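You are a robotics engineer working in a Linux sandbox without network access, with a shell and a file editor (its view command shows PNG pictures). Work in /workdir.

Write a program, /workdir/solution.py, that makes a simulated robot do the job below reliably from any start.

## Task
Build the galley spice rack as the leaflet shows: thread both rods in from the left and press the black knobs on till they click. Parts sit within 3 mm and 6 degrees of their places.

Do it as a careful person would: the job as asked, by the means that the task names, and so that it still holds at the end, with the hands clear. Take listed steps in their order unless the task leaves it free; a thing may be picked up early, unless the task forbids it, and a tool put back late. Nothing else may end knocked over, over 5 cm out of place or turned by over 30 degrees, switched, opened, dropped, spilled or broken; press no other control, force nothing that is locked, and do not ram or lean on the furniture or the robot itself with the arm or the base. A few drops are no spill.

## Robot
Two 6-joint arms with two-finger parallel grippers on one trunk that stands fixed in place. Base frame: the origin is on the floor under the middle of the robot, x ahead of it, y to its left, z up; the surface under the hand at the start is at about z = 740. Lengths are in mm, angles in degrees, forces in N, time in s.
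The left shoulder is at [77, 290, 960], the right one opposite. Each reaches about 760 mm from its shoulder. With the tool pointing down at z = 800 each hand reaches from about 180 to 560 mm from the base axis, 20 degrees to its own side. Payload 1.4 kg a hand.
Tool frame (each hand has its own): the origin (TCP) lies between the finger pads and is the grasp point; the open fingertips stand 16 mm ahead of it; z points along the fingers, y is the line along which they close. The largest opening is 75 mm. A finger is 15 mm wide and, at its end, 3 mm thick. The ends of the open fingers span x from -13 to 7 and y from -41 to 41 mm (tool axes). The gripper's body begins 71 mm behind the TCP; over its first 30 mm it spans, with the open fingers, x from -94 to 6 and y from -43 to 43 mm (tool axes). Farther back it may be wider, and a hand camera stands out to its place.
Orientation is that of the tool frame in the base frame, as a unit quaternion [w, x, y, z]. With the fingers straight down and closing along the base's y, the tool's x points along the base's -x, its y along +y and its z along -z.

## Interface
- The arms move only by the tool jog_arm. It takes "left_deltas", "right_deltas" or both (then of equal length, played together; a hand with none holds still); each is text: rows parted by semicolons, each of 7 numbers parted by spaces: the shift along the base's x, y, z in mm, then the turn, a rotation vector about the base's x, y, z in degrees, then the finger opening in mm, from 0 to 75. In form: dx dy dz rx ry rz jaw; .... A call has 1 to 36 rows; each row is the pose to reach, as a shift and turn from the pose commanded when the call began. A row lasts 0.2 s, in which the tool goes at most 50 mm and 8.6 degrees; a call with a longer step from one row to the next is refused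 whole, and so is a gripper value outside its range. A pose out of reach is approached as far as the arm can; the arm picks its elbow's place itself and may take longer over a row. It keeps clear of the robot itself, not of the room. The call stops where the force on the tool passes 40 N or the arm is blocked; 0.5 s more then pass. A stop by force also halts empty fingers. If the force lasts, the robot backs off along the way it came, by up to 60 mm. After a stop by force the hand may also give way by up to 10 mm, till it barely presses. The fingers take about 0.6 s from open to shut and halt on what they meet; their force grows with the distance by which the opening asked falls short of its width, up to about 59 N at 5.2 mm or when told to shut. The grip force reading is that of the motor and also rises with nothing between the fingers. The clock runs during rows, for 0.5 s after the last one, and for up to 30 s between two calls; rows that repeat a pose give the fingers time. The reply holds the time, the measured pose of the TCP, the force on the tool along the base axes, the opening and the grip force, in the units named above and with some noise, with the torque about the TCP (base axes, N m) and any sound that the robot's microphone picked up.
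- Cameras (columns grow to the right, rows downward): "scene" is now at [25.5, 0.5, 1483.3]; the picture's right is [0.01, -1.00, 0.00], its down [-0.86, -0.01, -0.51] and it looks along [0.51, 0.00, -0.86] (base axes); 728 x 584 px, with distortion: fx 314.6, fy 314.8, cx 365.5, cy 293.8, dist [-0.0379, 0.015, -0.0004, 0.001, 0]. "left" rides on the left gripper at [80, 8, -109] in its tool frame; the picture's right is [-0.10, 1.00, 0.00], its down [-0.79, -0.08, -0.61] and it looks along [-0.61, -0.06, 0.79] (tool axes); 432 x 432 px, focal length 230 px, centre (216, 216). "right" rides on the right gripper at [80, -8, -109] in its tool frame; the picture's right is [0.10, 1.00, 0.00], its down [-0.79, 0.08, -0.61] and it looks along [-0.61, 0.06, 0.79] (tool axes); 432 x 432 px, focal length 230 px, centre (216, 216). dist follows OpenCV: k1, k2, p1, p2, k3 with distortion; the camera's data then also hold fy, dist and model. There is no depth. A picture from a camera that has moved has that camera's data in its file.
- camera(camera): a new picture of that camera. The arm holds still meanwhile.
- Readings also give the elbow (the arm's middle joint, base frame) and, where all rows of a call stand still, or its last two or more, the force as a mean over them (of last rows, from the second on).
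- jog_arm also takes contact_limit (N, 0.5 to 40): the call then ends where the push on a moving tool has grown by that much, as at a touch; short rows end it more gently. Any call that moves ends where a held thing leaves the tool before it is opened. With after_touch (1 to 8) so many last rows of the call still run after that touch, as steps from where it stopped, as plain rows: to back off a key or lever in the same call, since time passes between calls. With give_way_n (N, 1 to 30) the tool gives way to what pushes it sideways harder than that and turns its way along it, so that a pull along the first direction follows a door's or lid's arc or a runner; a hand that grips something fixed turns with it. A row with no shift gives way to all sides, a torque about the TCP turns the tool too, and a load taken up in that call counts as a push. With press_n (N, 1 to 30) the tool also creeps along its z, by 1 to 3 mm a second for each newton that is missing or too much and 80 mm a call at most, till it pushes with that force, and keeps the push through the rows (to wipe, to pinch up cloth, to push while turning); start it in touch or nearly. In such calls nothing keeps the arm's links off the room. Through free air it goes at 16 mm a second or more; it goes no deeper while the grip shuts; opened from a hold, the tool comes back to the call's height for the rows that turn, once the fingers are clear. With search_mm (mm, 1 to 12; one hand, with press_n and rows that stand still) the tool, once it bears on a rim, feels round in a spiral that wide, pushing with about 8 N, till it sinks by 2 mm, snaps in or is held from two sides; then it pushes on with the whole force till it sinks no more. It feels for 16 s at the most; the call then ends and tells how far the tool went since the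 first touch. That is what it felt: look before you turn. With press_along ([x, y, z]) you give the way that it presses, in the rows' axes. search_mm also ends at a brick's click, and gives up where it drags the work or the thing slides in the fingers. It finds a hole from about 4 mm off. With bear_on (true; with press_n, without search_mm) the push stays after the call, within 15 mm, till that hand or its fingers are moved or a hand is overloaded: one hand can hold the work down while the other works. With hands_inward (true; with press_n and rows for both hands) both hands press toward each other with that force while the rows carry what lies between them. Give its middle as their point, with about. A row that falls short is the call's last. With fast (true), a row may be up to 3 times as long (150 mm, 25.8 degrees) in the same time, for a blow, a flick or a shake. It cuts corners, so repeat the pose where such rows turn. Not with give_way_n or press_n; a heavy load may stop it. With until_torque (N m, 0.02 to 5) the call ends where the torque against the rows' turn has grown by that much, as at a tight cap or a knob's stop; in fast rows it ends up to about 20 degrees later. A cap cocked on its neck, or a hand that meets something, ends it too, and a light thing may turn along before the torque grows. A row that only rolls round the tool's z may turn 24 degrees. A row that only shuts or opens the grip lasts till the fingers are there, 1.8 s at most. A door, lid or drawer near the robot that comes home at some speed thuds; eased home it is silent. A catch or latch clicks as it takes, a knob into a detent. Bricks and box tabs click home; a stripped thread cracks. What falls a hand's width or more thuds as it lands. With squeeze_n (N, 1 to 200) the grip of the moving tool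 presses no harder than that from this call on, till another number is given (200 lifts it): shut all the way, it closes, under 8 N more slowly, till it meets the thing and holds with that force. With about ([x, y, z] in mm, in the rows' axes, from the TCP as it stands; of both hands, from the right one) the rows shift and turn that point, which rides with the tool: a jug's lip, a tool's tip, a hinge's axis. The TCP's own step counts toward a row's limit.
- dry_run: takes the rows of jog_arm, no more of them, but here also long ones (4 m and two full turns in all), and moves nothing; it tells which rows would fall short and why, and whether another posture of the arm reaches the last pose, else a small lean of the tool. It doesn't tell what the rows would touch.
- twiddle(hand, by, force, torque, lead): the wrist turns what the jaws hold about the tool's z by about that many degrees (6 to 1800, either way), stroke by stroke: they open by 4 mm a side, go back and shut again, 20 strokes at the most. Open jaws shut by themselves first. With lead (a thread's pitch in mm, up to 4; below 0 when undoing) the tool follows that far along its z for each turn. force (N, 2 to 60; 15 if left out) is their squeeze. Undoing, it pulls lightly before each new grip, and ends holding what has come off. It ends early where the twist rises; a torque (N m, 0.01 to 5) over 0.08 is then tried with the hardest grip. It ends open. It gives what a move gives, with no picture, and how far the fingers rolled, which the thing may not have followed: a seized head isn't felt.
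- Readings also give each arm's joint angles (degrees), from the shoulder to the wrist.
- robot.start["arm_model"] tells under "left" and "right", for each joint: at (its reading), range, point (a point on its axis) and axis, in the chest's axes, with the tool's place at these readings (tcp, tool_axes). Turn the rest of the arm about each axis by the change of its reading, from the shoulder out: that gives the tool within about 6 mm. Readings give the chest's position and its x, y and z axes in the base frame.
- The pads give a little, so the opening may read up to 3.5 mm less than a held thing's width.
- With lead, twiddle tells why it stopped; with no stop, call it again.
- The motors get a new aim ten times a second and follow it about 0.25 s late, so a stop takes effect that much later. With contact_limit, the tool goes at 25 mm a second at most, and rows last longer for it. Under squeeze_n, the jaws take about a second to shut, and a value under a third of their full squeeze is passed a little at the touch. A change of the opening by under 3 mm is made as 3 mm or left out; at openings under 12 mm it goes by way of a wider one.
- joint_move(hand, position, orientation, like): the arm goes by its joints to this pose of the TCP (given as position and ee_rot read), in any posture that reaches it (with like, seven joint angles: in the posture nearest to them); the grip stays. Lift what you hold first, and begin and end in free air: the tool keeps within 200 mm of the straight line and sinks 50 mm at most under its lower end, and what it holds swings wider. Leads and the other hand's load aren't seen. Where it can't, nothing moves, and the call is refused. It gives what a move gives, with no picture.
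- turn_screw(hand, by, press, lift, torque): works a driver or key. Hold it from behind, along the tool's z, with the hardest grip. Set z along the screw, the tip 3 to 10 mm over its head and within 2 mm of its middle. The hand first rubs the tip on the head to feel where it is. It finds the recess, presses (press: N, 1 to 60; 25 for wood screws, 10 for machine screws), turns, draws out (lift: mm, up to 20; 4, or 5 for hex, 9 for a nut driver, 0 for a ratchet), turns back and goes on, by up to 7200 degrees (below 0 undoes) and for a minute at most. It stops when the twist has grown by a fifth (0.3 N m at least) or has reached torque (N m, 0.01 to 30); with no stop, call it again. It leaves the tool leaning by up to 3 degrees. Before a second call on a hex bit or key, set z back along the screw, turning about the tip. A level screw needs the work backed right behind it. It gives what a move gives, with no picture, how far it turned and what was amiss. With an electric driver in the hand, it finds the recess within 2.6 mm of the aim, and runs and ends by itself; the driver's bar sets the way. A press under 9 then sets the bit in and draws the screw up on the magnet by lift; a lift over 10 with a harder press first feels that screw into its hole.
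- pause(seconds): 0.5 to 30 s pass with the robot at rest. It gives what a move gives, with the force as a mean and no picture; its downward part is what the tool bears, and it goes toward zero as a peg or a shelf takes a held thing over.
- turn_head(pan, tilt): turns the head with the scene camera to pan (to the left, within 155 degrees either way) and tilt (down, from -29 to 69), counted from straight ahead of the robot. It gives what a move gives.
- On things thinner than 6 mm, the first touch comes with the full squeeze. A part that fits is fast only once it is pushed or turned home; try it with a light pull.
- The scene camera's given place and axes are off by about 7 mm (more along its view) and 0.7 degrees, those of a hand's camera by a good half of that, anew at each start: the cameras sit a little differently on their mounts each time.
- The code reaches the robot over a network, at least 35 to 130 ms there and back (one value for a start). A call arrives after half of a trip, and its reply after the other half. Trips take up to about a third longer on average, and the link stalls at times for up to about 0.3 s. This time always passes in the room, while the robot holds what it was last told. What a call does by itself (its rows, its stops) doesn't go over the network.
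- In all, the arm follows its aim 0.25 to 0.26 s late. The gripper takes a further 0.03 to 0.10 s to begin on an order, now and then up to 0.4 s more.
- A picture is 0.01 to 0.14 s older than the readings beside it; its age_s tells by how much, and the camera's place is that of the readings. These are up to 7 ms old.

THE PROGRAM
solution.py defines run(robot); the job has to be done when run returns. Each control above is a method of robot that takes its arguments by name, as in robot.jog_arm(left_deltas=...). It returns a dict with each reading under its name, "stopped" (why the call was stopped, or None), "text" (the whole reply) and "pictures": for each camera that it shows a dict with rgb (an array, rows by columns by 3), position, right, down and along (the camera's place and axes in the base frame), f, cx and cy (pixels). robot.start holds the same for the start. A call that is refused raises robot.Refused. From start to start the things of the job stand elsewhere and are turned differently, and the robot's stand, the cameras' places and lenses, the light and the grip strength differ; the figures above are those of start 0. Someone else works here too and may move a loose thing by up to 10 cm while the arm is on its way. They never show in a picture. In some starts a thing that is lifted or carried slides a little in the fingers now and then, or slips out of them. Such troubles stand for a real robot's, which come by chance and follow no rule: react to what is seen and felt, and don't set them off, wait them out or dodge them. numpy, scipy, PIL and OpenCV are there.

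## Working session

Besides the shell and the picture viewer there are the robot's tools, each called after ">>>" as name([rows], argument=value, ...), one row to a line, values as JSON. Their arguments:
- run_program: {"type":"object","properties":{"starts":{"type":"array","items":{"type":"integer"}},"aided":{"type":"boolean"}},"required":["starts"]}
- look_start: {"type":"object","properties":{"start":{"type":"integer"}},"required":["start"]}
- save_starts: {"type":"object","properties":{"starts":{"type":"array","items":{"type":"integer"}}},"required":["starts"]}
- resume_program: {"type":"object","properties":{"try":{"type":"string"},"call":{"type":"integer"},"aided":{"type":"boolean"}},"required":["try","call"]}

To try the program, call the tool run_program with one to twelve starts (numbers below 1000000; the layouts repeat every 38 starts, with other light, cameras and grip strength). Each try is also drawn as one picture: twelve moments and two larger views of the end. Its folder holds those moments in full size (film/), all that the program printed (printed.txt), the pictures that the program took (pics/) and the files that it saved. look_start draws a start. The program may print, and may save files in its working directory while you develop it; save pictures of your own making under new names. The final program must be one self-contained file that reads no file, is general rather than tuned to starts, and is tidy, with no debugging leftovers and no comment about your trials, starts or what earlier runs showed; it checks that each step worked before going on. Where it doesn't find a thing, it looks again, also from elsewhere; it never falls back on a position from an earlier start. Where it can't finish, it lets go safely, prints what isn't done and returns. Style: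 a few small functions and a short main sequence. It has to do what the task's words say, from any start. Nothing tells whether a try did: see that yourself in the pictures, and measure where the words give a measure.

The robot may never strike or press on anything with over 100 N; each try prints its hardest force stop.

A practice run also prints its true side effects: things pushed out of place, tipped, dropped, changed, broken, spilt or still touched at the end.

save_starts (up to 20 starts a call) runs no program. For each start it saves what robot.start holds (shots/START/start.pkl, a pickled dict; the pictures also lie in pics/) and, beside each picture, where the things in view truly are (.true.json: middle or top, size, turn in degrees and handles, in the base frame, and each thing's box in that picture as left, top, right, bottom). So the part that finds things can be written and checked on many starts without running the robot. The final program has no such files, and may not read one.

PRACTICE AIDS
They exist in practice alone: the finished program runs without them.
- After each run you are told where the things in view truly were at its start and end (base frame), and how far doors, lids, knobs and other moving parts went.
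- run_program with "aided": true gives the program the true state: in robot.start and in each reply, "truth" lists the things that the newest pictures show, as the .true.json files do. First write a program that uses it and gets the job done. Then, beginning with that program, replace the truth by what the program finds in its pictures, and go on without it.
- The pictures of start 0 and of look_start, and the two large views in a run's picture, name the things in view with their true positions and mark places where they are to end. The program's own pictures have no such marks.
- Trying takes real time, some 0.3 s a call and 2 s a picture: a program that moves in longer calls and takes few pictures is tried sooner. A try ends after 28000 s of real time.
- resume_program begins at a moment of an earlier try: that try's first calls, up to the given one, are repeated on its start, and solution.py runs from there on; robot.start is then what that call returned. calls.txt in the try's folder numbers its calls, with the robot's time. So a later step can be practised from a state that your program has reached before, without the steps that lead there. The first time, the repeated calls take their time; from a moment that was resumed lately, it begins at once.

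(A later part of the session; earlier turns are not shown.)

```bash
cd /workdir; cat src/a_core.py src/b_shapes.py src/d_belief.py
```

```text
"""Builds the galley spice rack: base, three uprights, back board, two rods, two knobs."""
import collections
import contextlib
import functools
import itertools

import cv2
import numpy as np
from scipy.linalg import block_diag
from scipy.ndimage import minimum_filter
from scipy.spatial import ConvexHull, cKDTree
from scipy.spatial.transform import Rotation

TABLE = 740.0
EX, EY, EZ = np.eye(3)


class Trouble(Exception):
    """A step did not work out."""


class NoWay(Trouble):
    """An arm can't get to a pose."""


class Lost(Trouble):
    """A thing is not where it was thought to be."""

    def __init__(self, body):
        super().__init__(f"the {body.name} is not where it was")
        self.body = body


# ---------------------------------------------------------------- poses (4 x 4, mm, degrees)

def unit(v):
    return np.asarray(v, float) / (np.linalg.norm(v, axis=-1, keepdims=True) + 1e-12)


def shift(*v):
    T = np.eye(4)
    T[:3, 3] = np.ravel(v)
    return T


def turn(*v):
    T = np.eye(4)
    T[:3, :3] = cv2.Rodrigues(np.radians(np.ravel(v).astype(float)))[0]
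    return T


def frame(x, y, z, origin):
    T = np.eye(4)
    T[:3] = np.column_stack([x, y, z, origin])
    return T


def inv(T):
    out = np.eye(4)
    out[:3, :3] = T[:3, :3].T
    out[:3, 3] = -T[:3, 3] @ T[:3, :3]
    return out


def carry(T, points):
    return np.asarray(points, float) @ T[:3, :3].T + T[:3, 3]


def rotvec(T):
    return np.degrees(Rotation.from_matrix(T[:3, :3]).as_rotvec())


def nudge(step):
    return shift(step[:3]) @ turn(step[3:])


def step_of(T):
    return np.r_[T[:3, 3], rotvec(T)]


def twists(T):
    """Shifts along and turns about the axes of a frame, as motions about the base's origin (6 x 6)."""
    R = T[:3, :3]
    return np.block([[R, np.cross(T[:3, 3], R.T).T * np.pi / 180], [np.zeros((3, 3)), R]])


def gap(A, B):
    """Shift and turn, in base axes, that lead from pose A to pose B."""
    return np.r_[B[:3, 3] - A[:3, 3], rotvec(B[:3, :3] @ A[:3, :3].T)]


def moved(T, step):
    """The pose after a shift and a turn about its own origin, both in base axes."""
    out = turn(step[3:6]) @ T
    out[:3, 3] = T[:3, 3] + step[:3]
    return out


def heading(T):
    return np.degrees(np.arctan2(T[1, 0], T[0, 0]))


def wrap(angle):
    return (angle + 180) % 360 - 180


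def standing(x, y, yaw, z=TABLE):
    return shift(x, y, z) @ turn(0, 0, yaw)


def hand_down(point, yaw=0.0, pitch=0.0, roll=0.0):
    """Tool pose with the fingers down; pitch leans them away from the camera's side."""
    return shift(point) @ turn(0, 0, yaw) @ turn(0, -pitch, 0) @ turn(roll, 0, 0) @ turn(0, 180, 0)


# ---------------------------------------------------------------- kinematics

SIDES = {"left": 1, "right": -1}
LINKS = np.array([[0, 0, 0], [20, 0, 0], [0, 0, 264], [245, 0, 60], [74, 0, 0], [0, 0, 0]], float)
AXES = np.array([EZ, EY, EY, EY, EZ, EX])
FLANGE = frame(-EZ, EY, EX, [166.3, 0, -44])
LOWEST = np.array([-120, -88, -62, -88, -88, -118])
HIGHEST = np.array([120, 118, 85, 88, 88, 118])
MASSES = np.array([0, 1.5, 1.0, 0.45, 0.4, 0.75])
CENTRES = np.array([[0, 0, 0], [0, 0, 132], [122, 0, 30], [50, 0, 20], [20, 0, 0], [80, 0, -15]])


def chain(side, q):
    """Frames of the six joints, then of the tool."""
    T, frames = shift(60, 300 * side, 960), []
    for link, axis, angle in zip(LINKS, AXES, q):
        T = T @ shift(link) @ turn(axis * angle)
        frames.append(T)
    return frames + [T @ FLANGE]


def joints_for(side, T):
    """Joint angles for a tool pose, or None where it is beyond the arm's length."""
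    wrist = T @ inv(FLANGE)
    x, y, z = wrist[:3, 3] - [60, 300 * side, 960]
    swing = np.arctan2(y, x)
    M = (turn(0, 0, -np.degrees(swing)) @ wrist)[:3, :3]
    slope = np.arctan2(-M[2, 0], M[0, 0])
    out, up = np.hypot(x, y) - 20 - 74 * np.cos(slope), z + 74 * np.sin(slope)
    span, fore = np.hypot(out, up), np.hypot(245, 60)
    if not 20 < span < 264 + fore:
        return None
    shoulder = np.arctan2(out, up) - np.arccos((264 ** 2 + span ** 2 - fore ** 2) / (528 * span))
    forearm = np.arctan2(264 * np.cos(shoulder) - up, out - 264 * np.sin(shoulder)) + np.arctan2(60, 245)
    return wrap(np.degrees([swing, shoulder, forearm - shoulder, slope - forearm,
                            np.arcsin(np.clip(M[1, 0], -1, 1)), np.arctan2(-M[1, 2], M[1, 1])]))


def weight_torques(frames):
    """What the arm's own weight puts on each joint, in N m."""
    frames = np.array(frames[:6])
    moments = np.einsum("kij,kj->ki", frames, np.c_[CENTRES, np.ones(6)])[:, :3] * MASSES[:, None]
    levers = moments[::-1].cumsum(0)[::-1] - frames[:, :3, 3] * MASSES[::-1].cumsum()[::-1, None]
    return (np.cross(levers, -9.81e-3 * EZ) * np.einsum("kij,kj->ki", frames[:, :3, :3], AXES)).sum(1)


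# ---------------------------------------------------------------- shapes of the parts

ALONG_X = frame(EY, EZ, EX, [0, 0, 0])
ALONG_Y = frame(EX, EZ, -EY, [0, 0, 0])
SLOTS = (-100, 0, 100)


def oblong(u0, u1, v0, v1):
    return [(u0, v0), (u1, v0), (u1, v1), (u0, v1)]


def ring(radius, u=0.0, v=0.0, n=24):
    a = (np.arange(n) + 0.5) * 2 * np.pi / n
    return np.c_[u + radius * np.cos(a), v + radius * np.sin(a)]


def raised(outline, level, T=np.eye(4)):
    return carry(T, np.c_[outline, np.full(len(outline), level)])


def spanned(corners):
    """Points on the lines between the corners of a block."""
    return np.vstack([np.linspace(a, b, 6)[1:-1] for a, b in itertools.combinations(corners, 2)])


class Shape:
    """Sample points on a thing's edges, and convex blocks that fill it."""

    def __init__(self, stuff, spacing=3.0):
        self.stuff, self.spacing = stuff, spacing
        self.rows, self.blocks = [], []

    def edge(self, a, b, face1, face2, smooth=False):
        length = np.linalg.norm(b - a)
        n = max(1, int(round(length / self.spacing)))
        for k in range(n):
            self.rows.append([*(a + (b - a) * (k + 0.5) / n), *unit(b - a), *face1, *face2, length / n, smooth])

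    def loft(self, low, high, axis, ends, sides):
        """The edges of a solid between two outlines (anticlockwise; clockwise for a hole)."""
        faces = unit(np.cross(np.roll(low, -1, 0) - low, high - low))
        for k, face in enumerate(faces):
            after = (k + 1) % len(faces)
            if ends[0]:
                self.edge(low[k], low[after], -axis, face)
            if ends[1]:
                self.edge(high[k], high[after], axis, face)
            if sides:
                self.edge(low[k], high[k], faces[k - 1], face, sides == "smooth")
        return self

    def prism(self, outline, lo, hi, T=np.eye(4), ends=(1, 1), sides="sharp", pieces=None):
        for piece in [outline] if pieces is None else pieces:
            self.block(np.r_[raised(piece, lo, T), raised(piece, hi, T)])
        return self.loft(raised(outline, lo, T), raised(outline, hi, T), T[:3, 2], ends, sides)

    def hole(self, outline, lo, hi, T=np.eye(4), ends=(1, 1)):
        return self.prism(outline[::-1], lo, hi, T, ends, sides=None, pieces=[])

    def block(self, corners):
        hull = ConvexHull(corners)
        self.blocks.append((np.unique(hull.equations.round(5), axis=0), hull.points[hull.vertices]))
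        return self

    def box(self, *ranges):
        return self.block(list(itertools.product(*ranges)))

    def done(self):
        rows = np.array(self.rows).reshape(-1, 14)
        self.points, self.tangents, self.face1, self.face2 = (rows[:, k:k + 3] for k in (0, 3, 6, 9))
        self.lengths, self.smooth = rows[:, 12], rows[:, 13] > 0
        self.corners = np.vstack([corners for _, corners in self.blocks])
        self.low, self.high = self.corners.min(0), self.corners.max(0)
        self.middle = (self.low + self.high) / 2
        self.probes = np.vstack([self.corners, self.points[::3]] + [spanned(c) for _, c in self.blocks if not self.rows])
        return self


def base_shape():
    """x along it, y toward its back, origin under its middle."""
    shape = Shape("wood").prism(oblong(-118, 118, -44, 44), 0, 18)
    for x in SLOTS:
        shape.hole(oblong(x - 4.5, x + 4.5, -26, 14), 0, 18, ends=(0, 1))
    return shape.done()


def upright_shape():
    """Axes as the base's, origin at the height of its shoulders."""
    front = [(24.2, 82), (23, 85), (-29, 85), (-41, 73)]
    back = [(41, 0), (41, 85), (33, 85), (31.8, 82)]
    outline = [(-41, 0), (-26, 0), (-26, -16), (14, -16), (14, 0), *back, (31.8, 45), (24.2, 45), *front]
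    pieces = [[(-41, 0), (24.2, 0), *front], oblong(0, 41, 0, 45), [(31.8, 0), *back], oblong(-26, 14, -16, 5)]
    shape = Shape("wood").prism(outline, -4.5, 4.5, ALONG_X, pieces=pieces)
    for z in (28, 60):
        shape.hole(ring(5.5, -28, z, 16), -4.5, 4.5, ALONG_X)
    return shape.done()


def board_shape():
    notch = [(-7.1, 0), (-5.1, 4), (-5.1, 45), (5.1, 45), (5.1, 4), (7.1, 0)]
    outline = [(-118, 0), *[(x + u, v) for x in SLOTS for u, v in notch], (118, 0), (118, 85), (-118, 85)]
    tabs = [(-118, -105.1), (-94.9, -5.1), (5.1, 94.9), (105.1, 118)]
    pieces = [oblong(-118, 118, 45, 85)] + [oblong(a, b, 0, 85) for a, b in tabs]
    return Shape("wood").prism(outline, -3.5, 3.5, ALONG_Y, pieces=pieces).done()


def rod_shape():
    """x from the head to the tip, origin in its middle."""
    shape = Shape("steel").prism(ring(9), -113.5, -108.5, ALONG_X, sides="smooth")
    shape.prism(ring(4.8), -108.5, 102, ALONG_X, ends=(0, 1), sides="smooth")
    shape.prism(ring(2.8), 102, 111, ALONG_X, ends=(0, 0), sides="smooth")
    return shape.prism(ring(1.5, n=12), 111, 113.5, ALONG_X, ends=(0, 1), sides=None).done()


def knob_shape():
    """x out of its bore, origin in its middle."""
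    shape = Shape("black", 2.0).prism(ring(10.1, n=8), -10, 10, ALONG_X)
    return shape.hole(ring(3.2, n=12), -10, 10, ALONG_X, ends=(0, 1)).done()


def grooved(shape, half, height, grooves, floor, lo, hi):
    """Adds a bar along x with grooves (from y, to y) in its top."""
    top = [p for a, b in grooves[::-1] for p in ((b, height), (b, floor), (a, floor), (a, height))]
    walls = np.reshape([-half, *np.ravel(grooves), half], (-1, 2))
    pieces = [oblong(-half, half, 0, floor)] + [oblong(a, b, 0, height) for a, b in walls]
    return shape.prism([(-half, 0), (half, 0), (half, height), *top, (-half, height)], lo, hi, ALONG_X, pieces=pieces)


def rest_shape():
    shape = Shape("wood").prism(oblong(-15, 15, 0, 6), -65, 65, ALONG_X, ends=(0, 0))
    for x in (-70, 70):
        grooved(shape, 40, 22, [(-30, -18), (18, 30)], 16, x - 5, x + 5)
    return shape.done()


FINGER = [(-64, -60, 28), (-50, -48, 23.8), (-11, -25.8, 7.6), (16, -6.8, 2.8)]


@functools.lru_cache(None)
def gripper_shape(opening):
    """In tool axes. FINGER lists sections of a finger: z, x of its back edge, thickness."""
    shape = Shape("black", 2.0)
    for side in (-1, 1):
        cuts = [raised(oblong(x, 6.8, *sorted([side * opening / 2, side * (opening / 2 + t)])), z) for z, x, t in FINGER]
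        for low, high in zip(cuts, cuts[1:]):
            shape.block(np.r_[low, high])
        shape.loft(cuts[2], cuts[3], EZ, (0, 1), "sharp")
    half = max(48, opening / 2 + 30)
    return shape.box((-94, 9), (-half, half), (-101, -62)).box((-80, 5), (-38, 38), (-200, -101)).done()


BASE, UPRIGHT, BOARD, ROD, KNOB = base_shape(), upright_shape(), board_shape(), rod_shape(), knob_shape()
UPRIGHT_HOLDER = Shape("wood").prism(oblong(-75, 75, -30, 30), 0, 23).done()
BOARD_HOLDER = grooved(Shape("wood"), 25, 24, [(-4.5, 4.5)], 6, -80, 80).done()
ROD_REST = rest_shape()
CAMERA = Shape("black").box((-25, 25), (-25, 60), (-32, 4)).done()
WRIST = Shape("black").box((-35, 105), (-38, 38), (-38, 45)).box((38, 110), (-35, 35), (0, 102)).done()
FOREARM = Shape("black").box((0, 250), (-38, 38), (10, 95)).done()


# ---------------------------------------------------------------- what is known, and how well

class Belief:
    """A Kalman filter over the arms' errors and the places of all things."""

    def __init__(self):
        self.P, self.members = np.zeros((0, 0)), []

    def enlist(self, member, sigma):
        member.slot = slice(len(self.P), len(self.P) + len(sigma))
        self.P = block_diag(self.P, np.diag(np.square(sigma)))
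        self.members.append(member)

    def between(self, a, b):
        """How b moves against a (None: the room), in b's axes, with each error."""
        return np.linalg.solve(twists(b.pose), b.motion() - (a.motion() if a else 0))

    def spread(self, a, b):
        J = self.between(a, b)
        return J @ self.P @ J.T

    def fuse(self, a, b, seen, information):
        """Takes in that b was seen at this pose in a's frame."""
        total = np.zeros(len(self.P))
        for _ in range(3):
            J = self.between(a, b)
            miss = step_of(inv(b.pose) @ (a.pose if a else np.eye(4)) @ seen)
            gain = self.P @ J.T @ np.linalg.solve(np.eye(6) + information @ J @ self.P @ J.T, information)
            step = gain @ (miss + J @ total) - total
            total += step
            for member in self.members:
                member.correct(step[member.slot])
        self.P = self.P - gain @ J @ self.P
        self.P = (self.P + self.P.T) / 2

    def fade(self, slot, keep, noise):
        """Keeps a share of what is known about some errors and adds new noise (a covariance) to them."""
        self.P[slot] *= keep
        self.P[:, slot] *= keep
        self.P[slot, slot] += noise


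class Body:
    """A rigid thing that lies in the room or rides on another body or on a hand."""

    def __init__(self, belief, name, shape, local, sigma, parent=None):
        self.belief, self.name, self.shape = belief, name, shape
        self.local, self.parent = local, parent
        self.found = False
        belief.enlist(self, sigma)

    @property
    def located(self):
        return self.parent.located if self.parent else self.found

    @property
    def pose(self):
        return self.parent.pose @ self.local if self.parent else self.local

    @property
    def lead(self):
        """What it stands on that lies in the room."""
        return self.parent.lead if isinstance(self.parent, Body) else self

    @property
    def middle(self):
        return carry(self.pose, self.shape.middle)

    def motion(self):
        J = self.parent.motion() if self.parent else np.zeros((6, len(self.belief.P)))
        J[:, self.slot] = twists(self.pose)
        return J

    def correct(self, step):
        self.local = self.local @ nudge(step)

    def rides_on(self, other):
        return self is other or (self.parent is not None and self.parent.rides_on(other))

    def attach(self, parent):
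        """Stays where it is but moves with this parent from now on."""
        change = np.eye(len(self.belief.P))
        change[self.slot] = self.belief.between(parent, self)
        self.belief.P = change @ self.belief.P @ change.T
        self.local, self.parent = inv(parent.pose) @ self.pose if parent else self.pose, parent

    def loosen(self, sigma, axes=np.eye(4), keep=1.0):
        """Allows for shifts along and turns about the axes of a frame that is given in the body's own."""
        A = twists(axes) * sigma
        self.belief.fade(self.slot, keep, A @ A.T)

    def put(self, local, sigma, parent=None, axes=np.eye(4)):
        self.local, self.parent = local, parent
        self.loosen(sigma, axes, keep=0)


JOINT_DOUBT = np.r_[[2, 2, 2, 3, 2, 3.5], [6, 4, 3, 0.4, 1, 0], [0, 0.05, 0.15, 0.3, 0.3, 0.3]]
SLOP = np.array([0.4, 0.4, 0.4, 0.1, 0.1, 0.1])


class Linkage:
    """An arm's true pose from its motors' angles, with errors that the pictures bring to light:
    the joints' zeros, the arm's footing, the joints' give under weight and a little slop."""

    located = True

    def __init__(self, belief, side):
        self.belief, self.side = belief, side
        self.errors, self.q = np.zeros(24), np.zeros(6)
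        self.shoulder = shift(60, 300 * side, 920)
        belief.enlist(self, np.r_[JOINT_DOUBT, SLOP])
        self.correct(0)

    def correct(self, step):
        self.errors = self.errors + step
        self.zeros, footing, self.give, slop = self.errors.reshape(4, 6)
        self.footing, self.slop = self.shoulder @ nudge(footing) @ inv(self.shoulder), nudge(slop)
        self.torques = weight_torques(chain(self.side, self.q + self.zeros))
        self.frames = self.footing @ chain(self.side, self.q + self.zeros + self.give * self.torques)
        self.pose = self.frames[-1] @ self.slop

    def rides_on(self, other):
        return self is other

    def turn_to(self, q):
        keep = np.exp(-np.abs(q - self.q).max() / 25)
        self.belief.fade(slice(self.slot.stop - 6, self.slot.stop), keep, np.diag(SLOP ** 2) * (1 - keep ** 2))
        self.q = q
        self.correct(np.r_[np.zeros(18), self.errors[18:] * (keep - 1)])

    def joint_twists(self):
        return np.array([twists(F)[:, 3:] @ axis for F, axis in zip(self.frames, AXES)]).T

    def joint_levers(self, point):
        """How far a point that rides on the tool moves with a degree of each joint (6 x 3)."""
        joints = self.joint_twists()
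        return joints[:3].T + np.cross(joints[3:].T, point) * np.pi / 180

    def motion(self):
        J, joints = np.zeros((6, len(self.belief.P))), self.joint_twists()
        J[:, self.slot] = np.c_[joints, twists(self.shoulder), joints * self.torques, twists(self.pose)]
        return J

    def motors(self, T, exact=True):
        """The motors' angles that bring the tool to a true pose, or None."""
        q = joints_for(self.side, inv(self.footing) @ T @ inv(self.slop))
        if q is not None:
            return q - self.zeros - self.give * (weight_torques(chain(self.side, q)) if exact else self.torques)

    def leeway(self, T):
        """Degrees left to the nearest joint limit or to the stretched elbow; below 0 is out of reach."""
        q = self.motors(T, exact=False)
        return -99.0 if q is None else min((q - LOWEST).min(), (HIGHEST - q).min())
```

```bash
cd /workdir; cat src/c_look.py src/e_match.py src/f_world.py
```

```text
# ---------------------------------------------------------------- pictures

def pick(image, uv):
    """Values of an image at points (..., 2), between pixels too."""
    flat = uv.reshape(-1, 2).astype(np.float32)
    flat = np.vstack([flat, np.zeros((-len(flat) % 256, 2), np.float32)]).reshape(-1, 256, 2)
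    values = cv2.remap(image, flat, None, cv2.INTER_LINEAR, borderMode=cv2.BORDER_REPLICATE)
    return values.reshape(-1, *image.shape[2:])[:uv[..., 0].size].reshape(*uv.shape[:-1], *image.shape[2:])


def blurred(image, sigma):
    return cv2.GaussianBlur(image, (0, 0), sigma)


def slopes(image):
    return [cv2.Sobel(image, cv2.CV_32F, dx, 1 - dx, scale=0.125) for dx in (1, 0)]


def table_tint(rgb):
    """The colour of the bench, which is the commonest one in a picture from above."""
    pixels = blurred(rgb[:190].astype(np.float32), 2).reshape(-1, 3) + 1
    pixels = pixels[pixels.mean(1) > np.percentile(pixels.mean(1), 25)]
    hues = np.log(pixels[:, [0, 2]] / pixels[:, [1]])
    counts, a, b = np.histogram2d(*hues.T, 60, [[-0.6, 0.6]] * 2)
    i, j = np.unravel_index(blurred(counts, 1.5).argmax(), counts.shape)
    tint = np.median(pixels[np.abs(hues - [a[i] + 0.01, b[j] + 0.01]).max(1) < 0.04], 0)
    return tint / tint.mean()


class Picture:
    """A hand camera's picture with maps of wood, of black things and of edges."""

    def __init__(self, shot, tint):
        self.f, self.centre = shot["f"], np.array([shot["cx"], shot["cy"]]) - 0.5
        self.rgb = (shot["rgb"] / tint).astype(np.float32)
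        self.size = np.array(self.rgb.shape[1::-1])
        r, g, b = cv2.split(blurred(self.rgb, 0.7))
        self.light = (r + g + b) / 3
        warmth = (r - b) / np.minimum(r + b + 12, 170)
        wood = np.clip((warmth - 0.12) / 0.1, 0, 1)
        level = np.percentile(self.light[:200], 65)
        black = np.clip((0.66 - self.light / level) / 0.2, 0, 1) * np.clip((0.23 - (r - b) / (r + b + 60)) / 0.1, 0, 1)
        self.stuff = {"wood": wood, "black": black, "steel": 1 - wood}
        self.tone = {**self.stuff, "black": -2.5 * np.log(self.light + 12)}
        self.maps = {}

    def project(self, camera, points):
        local = (points - camera[:3, 3]) @ camera[:3, :3]
        return self.centre + self.f * local[..., :2] / np.maximum(local[..., 2:], 1)

    def rays(self, camera, uv):
        return np.c_[(uv - self.centre) / self.f, np.ones(len(uv))] @ camera[:3, :3].T

    def edge_map(self, stuff, sigma):
        """Per pixel: the way out of that stuff (2 values) and the lie of edges (2 values)."""
        if (stuff, sigma) not in self.maps:
            gx, gy = slopes(blurred(self.rgb, 0.7))
            a, b = (gx * gx - gy * gy).mean(2), (2 * gx * gy).mean(2)
            strength = np.hypot(a, b) + (0.035 * (self.light + 20)) ** 2
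            lie = [blurred(c / strength, sigma) * np.hypot(sigma, 1.2) * 0.7 for c in (a, b)]
            out = [-c * np.hypot(sigma, 0.6) * 2.5 for c in slopes(blurred(self.stuff[stuff], sigma))]
            self.maps[stuff, sigma] = cv2.merge(out + lie)
        return self.maps[stuff, sigma]

    def merit(self, stuff, sigma, uv, normal, bare):
        """How well points lie on edges; bare ones should also part the stuff from something else."""
        m = pick(self.edge_map(stuff, sigma), uv)
        nx, ny = normal[..., 0], normal[..., 1]
        lie = np.clip(m[..., 2] * (nx * nx - ny * ny) + m[..., 3] * 2 * nx * ny, -0.3, 1)
        out = np.clip(m[..., 0] * nx + m[..., 1] * ny, -0.5, 1)
        inside = ((uv > 0) & (uv < self.size - 1)).all(-1)
        return inside * np.where(bare, 0.7 * out + 0.3 * lie, 0.5 * lie)

    def find_edges(self, stuff, uv, normal, outline, bare, spread):
        """For each point the offset along its normal to the likeliest edge, and that edge's worth."""
        reach = np.ceil(3 * spread + 2.5)
        steps = np.arange(-reach, reach + 0.1, 0.5)
        at = uv[:, None] + steps[:, None] * normal[:, None]
        along = normal[:, None, ::-1] * [1, -1]
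        colour = sum(pick(self.rgb, at + k * along) for k in (-1, 0, 1)) / 3
        colour = (colour[:, :-2] + 2 * colour[:, 1:-1] + colour[:, 2:]) / 4
        slope = np.linalg.norm(colour[:, 2:] - colour[:, :-2], axis=2) / np.sqrt(3)
        steps = steps[2:-2]
        made, tone = (np.pad(pick(image[stuff], at), ((0, 0), (1, 1)), "edge") for image in (self.stuff, self.tone))
        before, after = made[:, :-6], made[:, 6:]
        worth = np.tanh(slope / (colour[:, 1:-1].mean(2) + 20) / 0.07)
        worth *= np.where(outline[:, None], before, np.minimum(before, after) if stuff == "wood" else 1)
        worth *= np.where(bare[:, None], 0.25 + 0.75 * np.clip(tone[:, :-6] - tone[:, 6:], 0, 1), 1)
        peak = (slope[:, 1:-1] >= slope[:, :-2]) & (slope[:, 1:-1] > slope[:, 2:])
        score = peak * worth[:, 1:-1] * np.sqrt(slope[:, 1:-1]) * np.exp(-0.5 * (steps[1:-1] / spread) ** 2)
        i, k = np.arange(len(uv)), score.argmax(1) + 1
        a, b, c = slope[i, k - 1], slope[i, k], slope[i, k + 1]
        offset = steps[k] + 0.25 * (c - a) / np.maximum(2 * b - a - c, 1e-6)
        return np.where(score.max(1) > 0, offset, 0), worth[i, k] * (score.max(1) > 1e-3)


def crossing(eye, targets, planes, margin):
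    """Where the lines from the eye (0) to the targets (1) enter and leave a convex block."""
    start = planes[:, :3] @ eye + planes[:, 3] - margin
    rate = (targets - eye) @ planes[:, :3].T
    t = -start / np.where(np.abs(rate) < 1e-9, 1e-9, rate)
    return np.where(rate <= -1e-9, t, 0).max(1), np.where(rate > -1e-9, t, np.inf).min(1)


def obstructed(eye, targets, placed, beyond=False):
    """Which targets have one of the placed shapes before them (or anywhere on their ray)."""
    hit = np.zeros(len(targets), bool)
    for shape, T, margin in placed:
        back = inv(T)
        local_eye, local = carry(back, eye), carry(back, targets)
        bounds = np.r_[np.c_[np.eye(3), -shape.high], np.c_[-np.eye(3), shape.low]]
        first, last = crossing(local_eye, local, bounds, margin)
        near = np.flatnonzero((first < last) & ~hit & (beyond | (first < 1)))
        for planes, _ in shape.blocks if len(near) else []:
            first, last = crossing(local_eye, local[near], planes, margin)
            hit[near] |= (first < last) & (beyond | (first < 1))
    return hit


class Edges:
    """The edge points of one placed shape that a camera should see."""

    def __init__(self, picture, camera, shape, T, placed):
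        eye = camera[:3, 3]
        sight = carry(inv(T), eye) - shape.points
        front1, front2 = ((face * sight).sum(1) > 0 for face in (shape.face1, shape.face2))
        points = carry(T, shape.points)
        uv = picture.project(camera, points)
        keep = np.where(shape.smooth, front1 != front2, front1 | front2)
        keep &= ((uv > 3) & (uv < picture.size - 4)).all(1) & ((points - eye) @ camera[:3, 2] > 30)
        keep[keep] = ~obstructed(eye, points[keep], placed)
        points, uv, self.outline = points[keep], uv[keep], (front1 != front2)[keep]
        self.points, self.index = points, np.flatnonzero(keep)
        along = picture.project(camera, points + shape.tangents[keep] @ T[:3, :3].T * 0.1) - uv
        span = np.linalg.norm(along, axis=1) + 1e-9
        normal = along[:, ::-1] * [1, -1] / span[:, None]
        outward = picture.project(camera, points + (shape.face1 + shape.face2)[keep] @ T[:3, :3].T * 0.1) - uv
        self.normal = normal * np.where((normal * outward).sum(1) < 0, -1, 1)[:, None]
        self.weight = np.minimum(span * 10 * shape.lengths[keep] / 4, 1)
        alike = [p for p in placed if p[0].stuff == shape.stuff]
        beside = eye + picture.rays(camera, uv + 2.5 * self.normal)
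        self.bare = self.outline & ~obstructed(eye, beside, alike, beyond=True)
        if shape.stuff == "steel":
            self.bare = self.outline & obstructed(eye, beside, [p for p in placed if p[0].stuff == "wood"], True)
        self.crowded = np.zeros(len(uv), bool)
        if len(uv) > 1:
            i, j = cKDTree(uv).query_pairs(4.0, output_type="ndarray").T
            apart = np.abs(((uv[i] - uv[j]) * self.normal[i]).sum(1))
            close = (np.abs((self.normal[i] * self.normal[j]).sum(1)) > 0.96) & (apart < 2.5)
            close &= np.abs(((shape.tangents[keep] @ T[:3, :3].T)[i] * unit(points[i] - points[j])).sum(1)) < 0.95
            self.crowded[i[close]] = self.crowded[j[close]] = True
        self.weight = self.weight * np.where(self.crowded, np.where(self.outline, 0.25, 0.02), 1)


def image_motion(picture, camera, points):
    """How the points move in the picture (n, 2, 6) with a shift and a turn about the base's origin."""
    local = (points - camera[:3, 3]) @ camera[:3, :3]
    depth = local[:, 2, None, None]
    g = picture.f * (camera[:3, :2].T[None] - local[:, :2, None] / depth * camera[:3, 2]) / depth
    return np.concatenate([g, np.cross(points[:, None], g) * np.pi / 180], 2)


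# ---------------------------------------------------------------- matching shapes to a picture

OUTLINE_BIAS = {"wood": -0.19, "black": -0.3, "steel": 0.0}
RANDOM = np.random.default_rng(0)


class View:
    """The edge points of a rigid group of shapes as a camera should see them, and how they move with it."""

    def __init__(self, picture, camera, T, group, others):
        self.picture, self.camera, self.T, self.stuff = picture, camera, T, group[0][0].stuff
        placed = [(shape, T @ local, -0.3) for shape, local in group]
        parts = [Edges(picture, camera, shape, pose, placed + others) for shape, pose, _ in placed
                 if shape.stuff == self.stuff]
        self.points, self.normal, self.weight, self.outline, self.bare = (
            np.concatenate([getattr(part, key) for part in parts])
            for key in ("points", "normal", "weight", "outline", "bare"))
        self.uv = picture.project(camera, self.points)
        self.motion = image_motion(picture, camera, self.points) @ twists(T)
        self.across = np.einsum("ni,nij->nj", self.normal, self.motion)
        self.amount = self.weight.sum()

    def blur(self, spread):
        """By how many pixels each point may be off its edge."""
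        return np.sqrt(np.einsum("ni,ij,nj->n", self.across, spread, self.across).clip(0))

    def sample(self, n):
        return np.searchsorted(self.weight.cumsum(), (np.arange(n) + 0.5) / n * self.amount)

    def rough_step(self, spread, start):
        """Tries many poses round the start, ever nearer together, and gives the step to the best."""
        k = self.sample(160)
        size, precision = np.percentile(self.blur(spread)[k], 80), np.linalg.pinv(spread, 1e-10)
        mean, scatter = -start, spread * 1.5
        for sigma, n in [stage for stage in ((5, 3000), (3, 1200), (2, 500)) if stage[0] < size + 1] + [(1.2, 400)]:
            steps = RANDOM.multivariate_normal(mean, scatter, n, check_valid="ignore")
            uv = self.uv[k] + np.moveaxis(self.motion[k] @ steps.T, 2, 0)
            score = self.picture.merit(self.stuff, sigma, uv, self.normal[k], self.bare[k]).mean(1)
            score -= 0.006 * np.einsum("ni,ij,nj->n", steps + start, precision, steps + start)
            best = steps[np.argsort(-score)[:15]]
            mean, scatter = best[:4].mean(0), np.cov(best.T) * 0.7 + scatter * 0.02
        return mean

    def fine_step(self, spread, start, reaches):
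        """Least squares on the nearest edges: the step, its information and the share of edges found."""
        step = np.zeros(6)
        for reach in reaches:
            uv = self.uv + self.motion @ step + self.normal * (self.outline * OUTLINE_BIAS[self.stuff])[:, None]
            miss, worth = self.picture.find_edges(self.stuff, uv, self.normal, self.outline, self.bare, reach)
            weight = self.weight * worth / (1 + (2 * miss / reach) ** 2)
            information = self.across.T @ (self.across * weight[:, None]) * 2
            pull = self.across.T @ (weight * miss) * 2 + information @ (start + step)
            step = np.linalg.solve(np.eye(6) + spread @ information, spread @ pull) - start
        found = worth * np.exp(-0.5 * (miss / 0.7) ** 2)
        return step, information, np.average(found, weights=self.weight * np.where(self.outline, 1, 0.4))


def match(picture, camera, T, group, others, spread):
    """Fits a group near pose T. Gives pose, information, quality and amount of edges; None if not in view."""
    pose = T
    for stage in range(3):
        view, start = View(picture, camera, pose, group, others), step_of(inv(T) @ pose)
        if view.amount < 6:
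            return None
        if stage == 0:
            blur = np.percentile(view.blur(spread)[view.sample(50)], 80)
        if blur > (0.8, 5, np.inf)[stage]:
            step = view.rough_step(spread if stage == 0 else spread * 0.1, start * 0)
        else:
            step, information, quality = view.fine_step(spread, start, (2, 1.5, 1.2) if blur > 0.8 else (1.2, 1, 1))
        pose = pose @ nudge(step)
    return pose, information, quality, view.amount


def floored(information, sigma):
    """The information that is left when errors of this size lie on top of what was measured."""
    return np.linalg.solve(np.eye(6) + information * np.square(sigma), information)


# ---------------------------------------------------------------- the things on the bench

GOOD_MATCH = {"wood": 0.45, "black": 0.45, "steel": 0.3}
FLOOR = np.array([0.15, 0.15, 0.15, 0.1, 0.1, 0.1])
NUDGED = np.array([6, 6, 0, 0, 0, 3])
ON_BENCH = np.array([40, 40, 0.1, 0.05, 0.05, 25])


def level_axes(pose, point):
    """The room's axes at a point of a body, in the body's frame."""
    return inv(pose) @ shift(carry(pose, point))


class World(Belief):
    def __init__(self):
        super().__init__()
        self.bodies, self.fixtures, self.screens = [], [], []

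    def add(self, name, shape, local=np.eye(4), sigma=np.zeros(6), parent=None):
        self.bodies.append(Body(self, name, shape, local, sigma, parent))
        return self.bodies[-1]

    def known(self):
        return [body for body in self.bodies if body.located]

    def family(self, lead):
        return [body for body in self.bodies if body.rides_on(lead)]

    def scene(self, group):
        """The group's shapes relative to its first body, and all the other shapes as they stand."""
        return ([(body.shape, inv(group[0].pose) @ body.pose) for body in group],
                [(body.shape, body.pose, 1.5 if body.name == "gripper" else -0.3)
                 for body in self.known() if body not in group] + [(*placed, 0) for placed in self.screens])

    def find_near(self, picture, camera, group, widening=0):
        """Matches a group round the place where it is expected."""
        lead = group[0]
        return match(picture, camera.pose, lead.pose, *self.scene(group), self.spread(camera, lead) * 2 + widening)

    def check(self, picture, camera, group, floor):
        """Takes in a group's match. True if it is there, False if not, None if it can't be seen."""
        lead, fit = group[0], self.find_near(picture, camera, group)
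        if fit is None:
            return None
        pose, information, quality, amount = fit
        LOG.append((lead.name, len(group), quality, amount, step_of(inv(lead.pose) @ pose)))
        if quality < GOOD_MATCH[lead.shape.stuff]:
            return False
        self.fuse(camera, lead, inv(camera.pose) @ pose, floored(information, floor))
        return True

    def notice_nudge(self, picture, camera, group):
        """Allows for a small shift on the bench if the group matches clearly better that way."""
        lead, still = group[0], self.find_near(picture, camera, group)
        if still and still[3] > 25 and still[2] < 0.72:
            axes = level_axes(lead.pose, lead.shape.middle)
            A = twists(axes) * NUDGED
            nudged = self.find_near(picture, camera, group, A @ A.T)
            if nudged and nudged[2] > max(still[2] + 0.08, 0.55):
                LOG.append(('say', 'nudged', 0, 999, lead.name, still[2], nudged[2], step_of(inv(lead.pose) @ nudged[0])))
                lead.loosen(NUDGED, axes)
                self.fuse(camera, lead, inv(camera.pose) @ nudged[0], floored(nudged[1], FLOOR * 8))

    def observe(self, picture, camera, bodies):
        """Brings the belief up to date with a picture, beginning with what shows best."""
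        views = {body: View(picture, camera.pose, body.pose, *self.scene([body])) for body in bodies}
        shown = sorted((body for body in bodies if views[body].amount > 6), key=lambda body: -views[body].amount)
        for body in shown:
            group = [body] + [b for b in self.family(body) if b is not body]
            if body.parent is None:
                self.notice_nudge(picture, camera, group)
            if len(group) > 1 and np.median(views[body].blur(self.spread(camera, body))) > 1.5:
                self.check(picture, camera, group, FLOOR * 8)
        seen = {body: self.check(picture, camera, [body], FLOOR) for body in shown}
        for lead in bodies:
            votes = [(1 if seen[body] else -1) * views[body].amount for body in shown if body.rides_on(lead)]
            if votes:
                seen[lead] = seen.get(lead) or sum(votes) > 0
        return seen

    def guesses(self, picture, camera, group, rest, yaws, area):
        """Scored poses for a group that rests like this, at the spots where the picture shows its stuff."""
        shapes, others = self.scene(group)
        stuff, eye, middle = shapes[0][0].stuff, camera[:3, 3], carry(rest, shapes[0][0].middle)
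        uv = np.argwhere(blurred(picture.stuff[stuff], 2.5)[::2, ::2] > 0.3)[:, ::-1] * 2.0
        rays = picture.rays(camera, uv)
        rays = rays[rays[:, 2] < -0.3]
        spots = np.unique(np.round((eye + rays * (middle[2] - eye[2]) / rays[:, 2:])[:, :2] / 5), axis=0) * 5
        spots = np.c_[spots, np.full(len(spots), middle[2])][area(spots)]
        spots = spots[~obstructed(eye, spots, others)]
        cells = np.round(spots / 110)
        for cell, yaw in itertools.product(np.unique(cells, axis=0), yaws):
            near = spots[(cells == cell).all(1)]
            pose = shift(near.mean(0)) @ turn(0, 0, yaw) @ shift(-middle) @ rest
            view = View(picture, camera, pose, shapes, [])
            if view.amount > 6:
                k = view.sample(100)
                uv = picture.project(camera, view.points[k] + (near - near.mean(0))[:, None])
                score = picture.merit(stuff, 2.5, uv, view.normal[k], view.bare[k]).mean(1)
                yield score.max(), shift(near[score.argmax()] - near.mean(0)) @ pose

    def shows(self, picture, camera, points):
        """Whether most of the points are in the picture and not behind a gripper."""
        uv = picture.project(camera.pose, points)
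        grippers = [(body.shape, body.pose, 0) for body in self.bodies if body.name == "gripper"]
        return np.mean(((uv > 0) & (uv < picture.size)).all(1) & ~obstructed(camera.pose[:3, 3], points, grippers)) > 0.7

    def search(self, picture, camera, lead, rests, yaws, area):
        """Looks for a body (with what rides on it) all over an area of the bench."""
        group = [lead] + [body for body in self.family(lead) if body is not lead]
        guesses = [g for rest in rests for g in self.guesses(picture, camera.pose, group, rest, yaws, area)]
        fits = []
        for _, pose in sorted(guesses, key=lambda g: -g[0])[:8]:
            if not self.shows(picture, camera, carry(pose, lead.shape.corners)):
                continue
            lead.put(pose, ON_BENCH, axes=level_axes(pose, lead.shape.middle))
            sight = unit(lead.middle - camera.pose[:3, 3])
            rough = block_diag((np.eye(3) - np.outer(sight, sight)) / 4 ** 2, np.diag([0, 0, 1 / 7 ** 2]))
            A = np.linalg.inv(twists(level_axes(pose, lead.shape.middle)))
            spread = np.linalg.inv(np.linalg.inv(self.spread(camera, lead)) + A.T @ rough @ A)
            fit = match(picture, camera.pose, pose, *self.scene(group), spread)
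            if fit:
                fits.append((fit[2] * fit[3] / (fit[3] + 10), pose, fit))
        LOG.append(('search', lead.name, [(round(f[0], 2), round(f[2][2], 2), round(f[2][3])) for f in fits]))
        _, pose, fit = max(fits, key=lambda f: f[0], default=(0, None, None))
        lead.found = fit is not None and fit[2] > GOOD_MATCH[lead.shape.stuff] + 0.1
        if lead.found:
            lead.put(pose, ON_BENCH, axes=level_axes(pose, lead.shape.middle))
            self.fuse(camera, lead, inv(camera.pose) @ fit[0], floored(fit[1], FLOOR * 8))
        return lead.found
LOG = []
```

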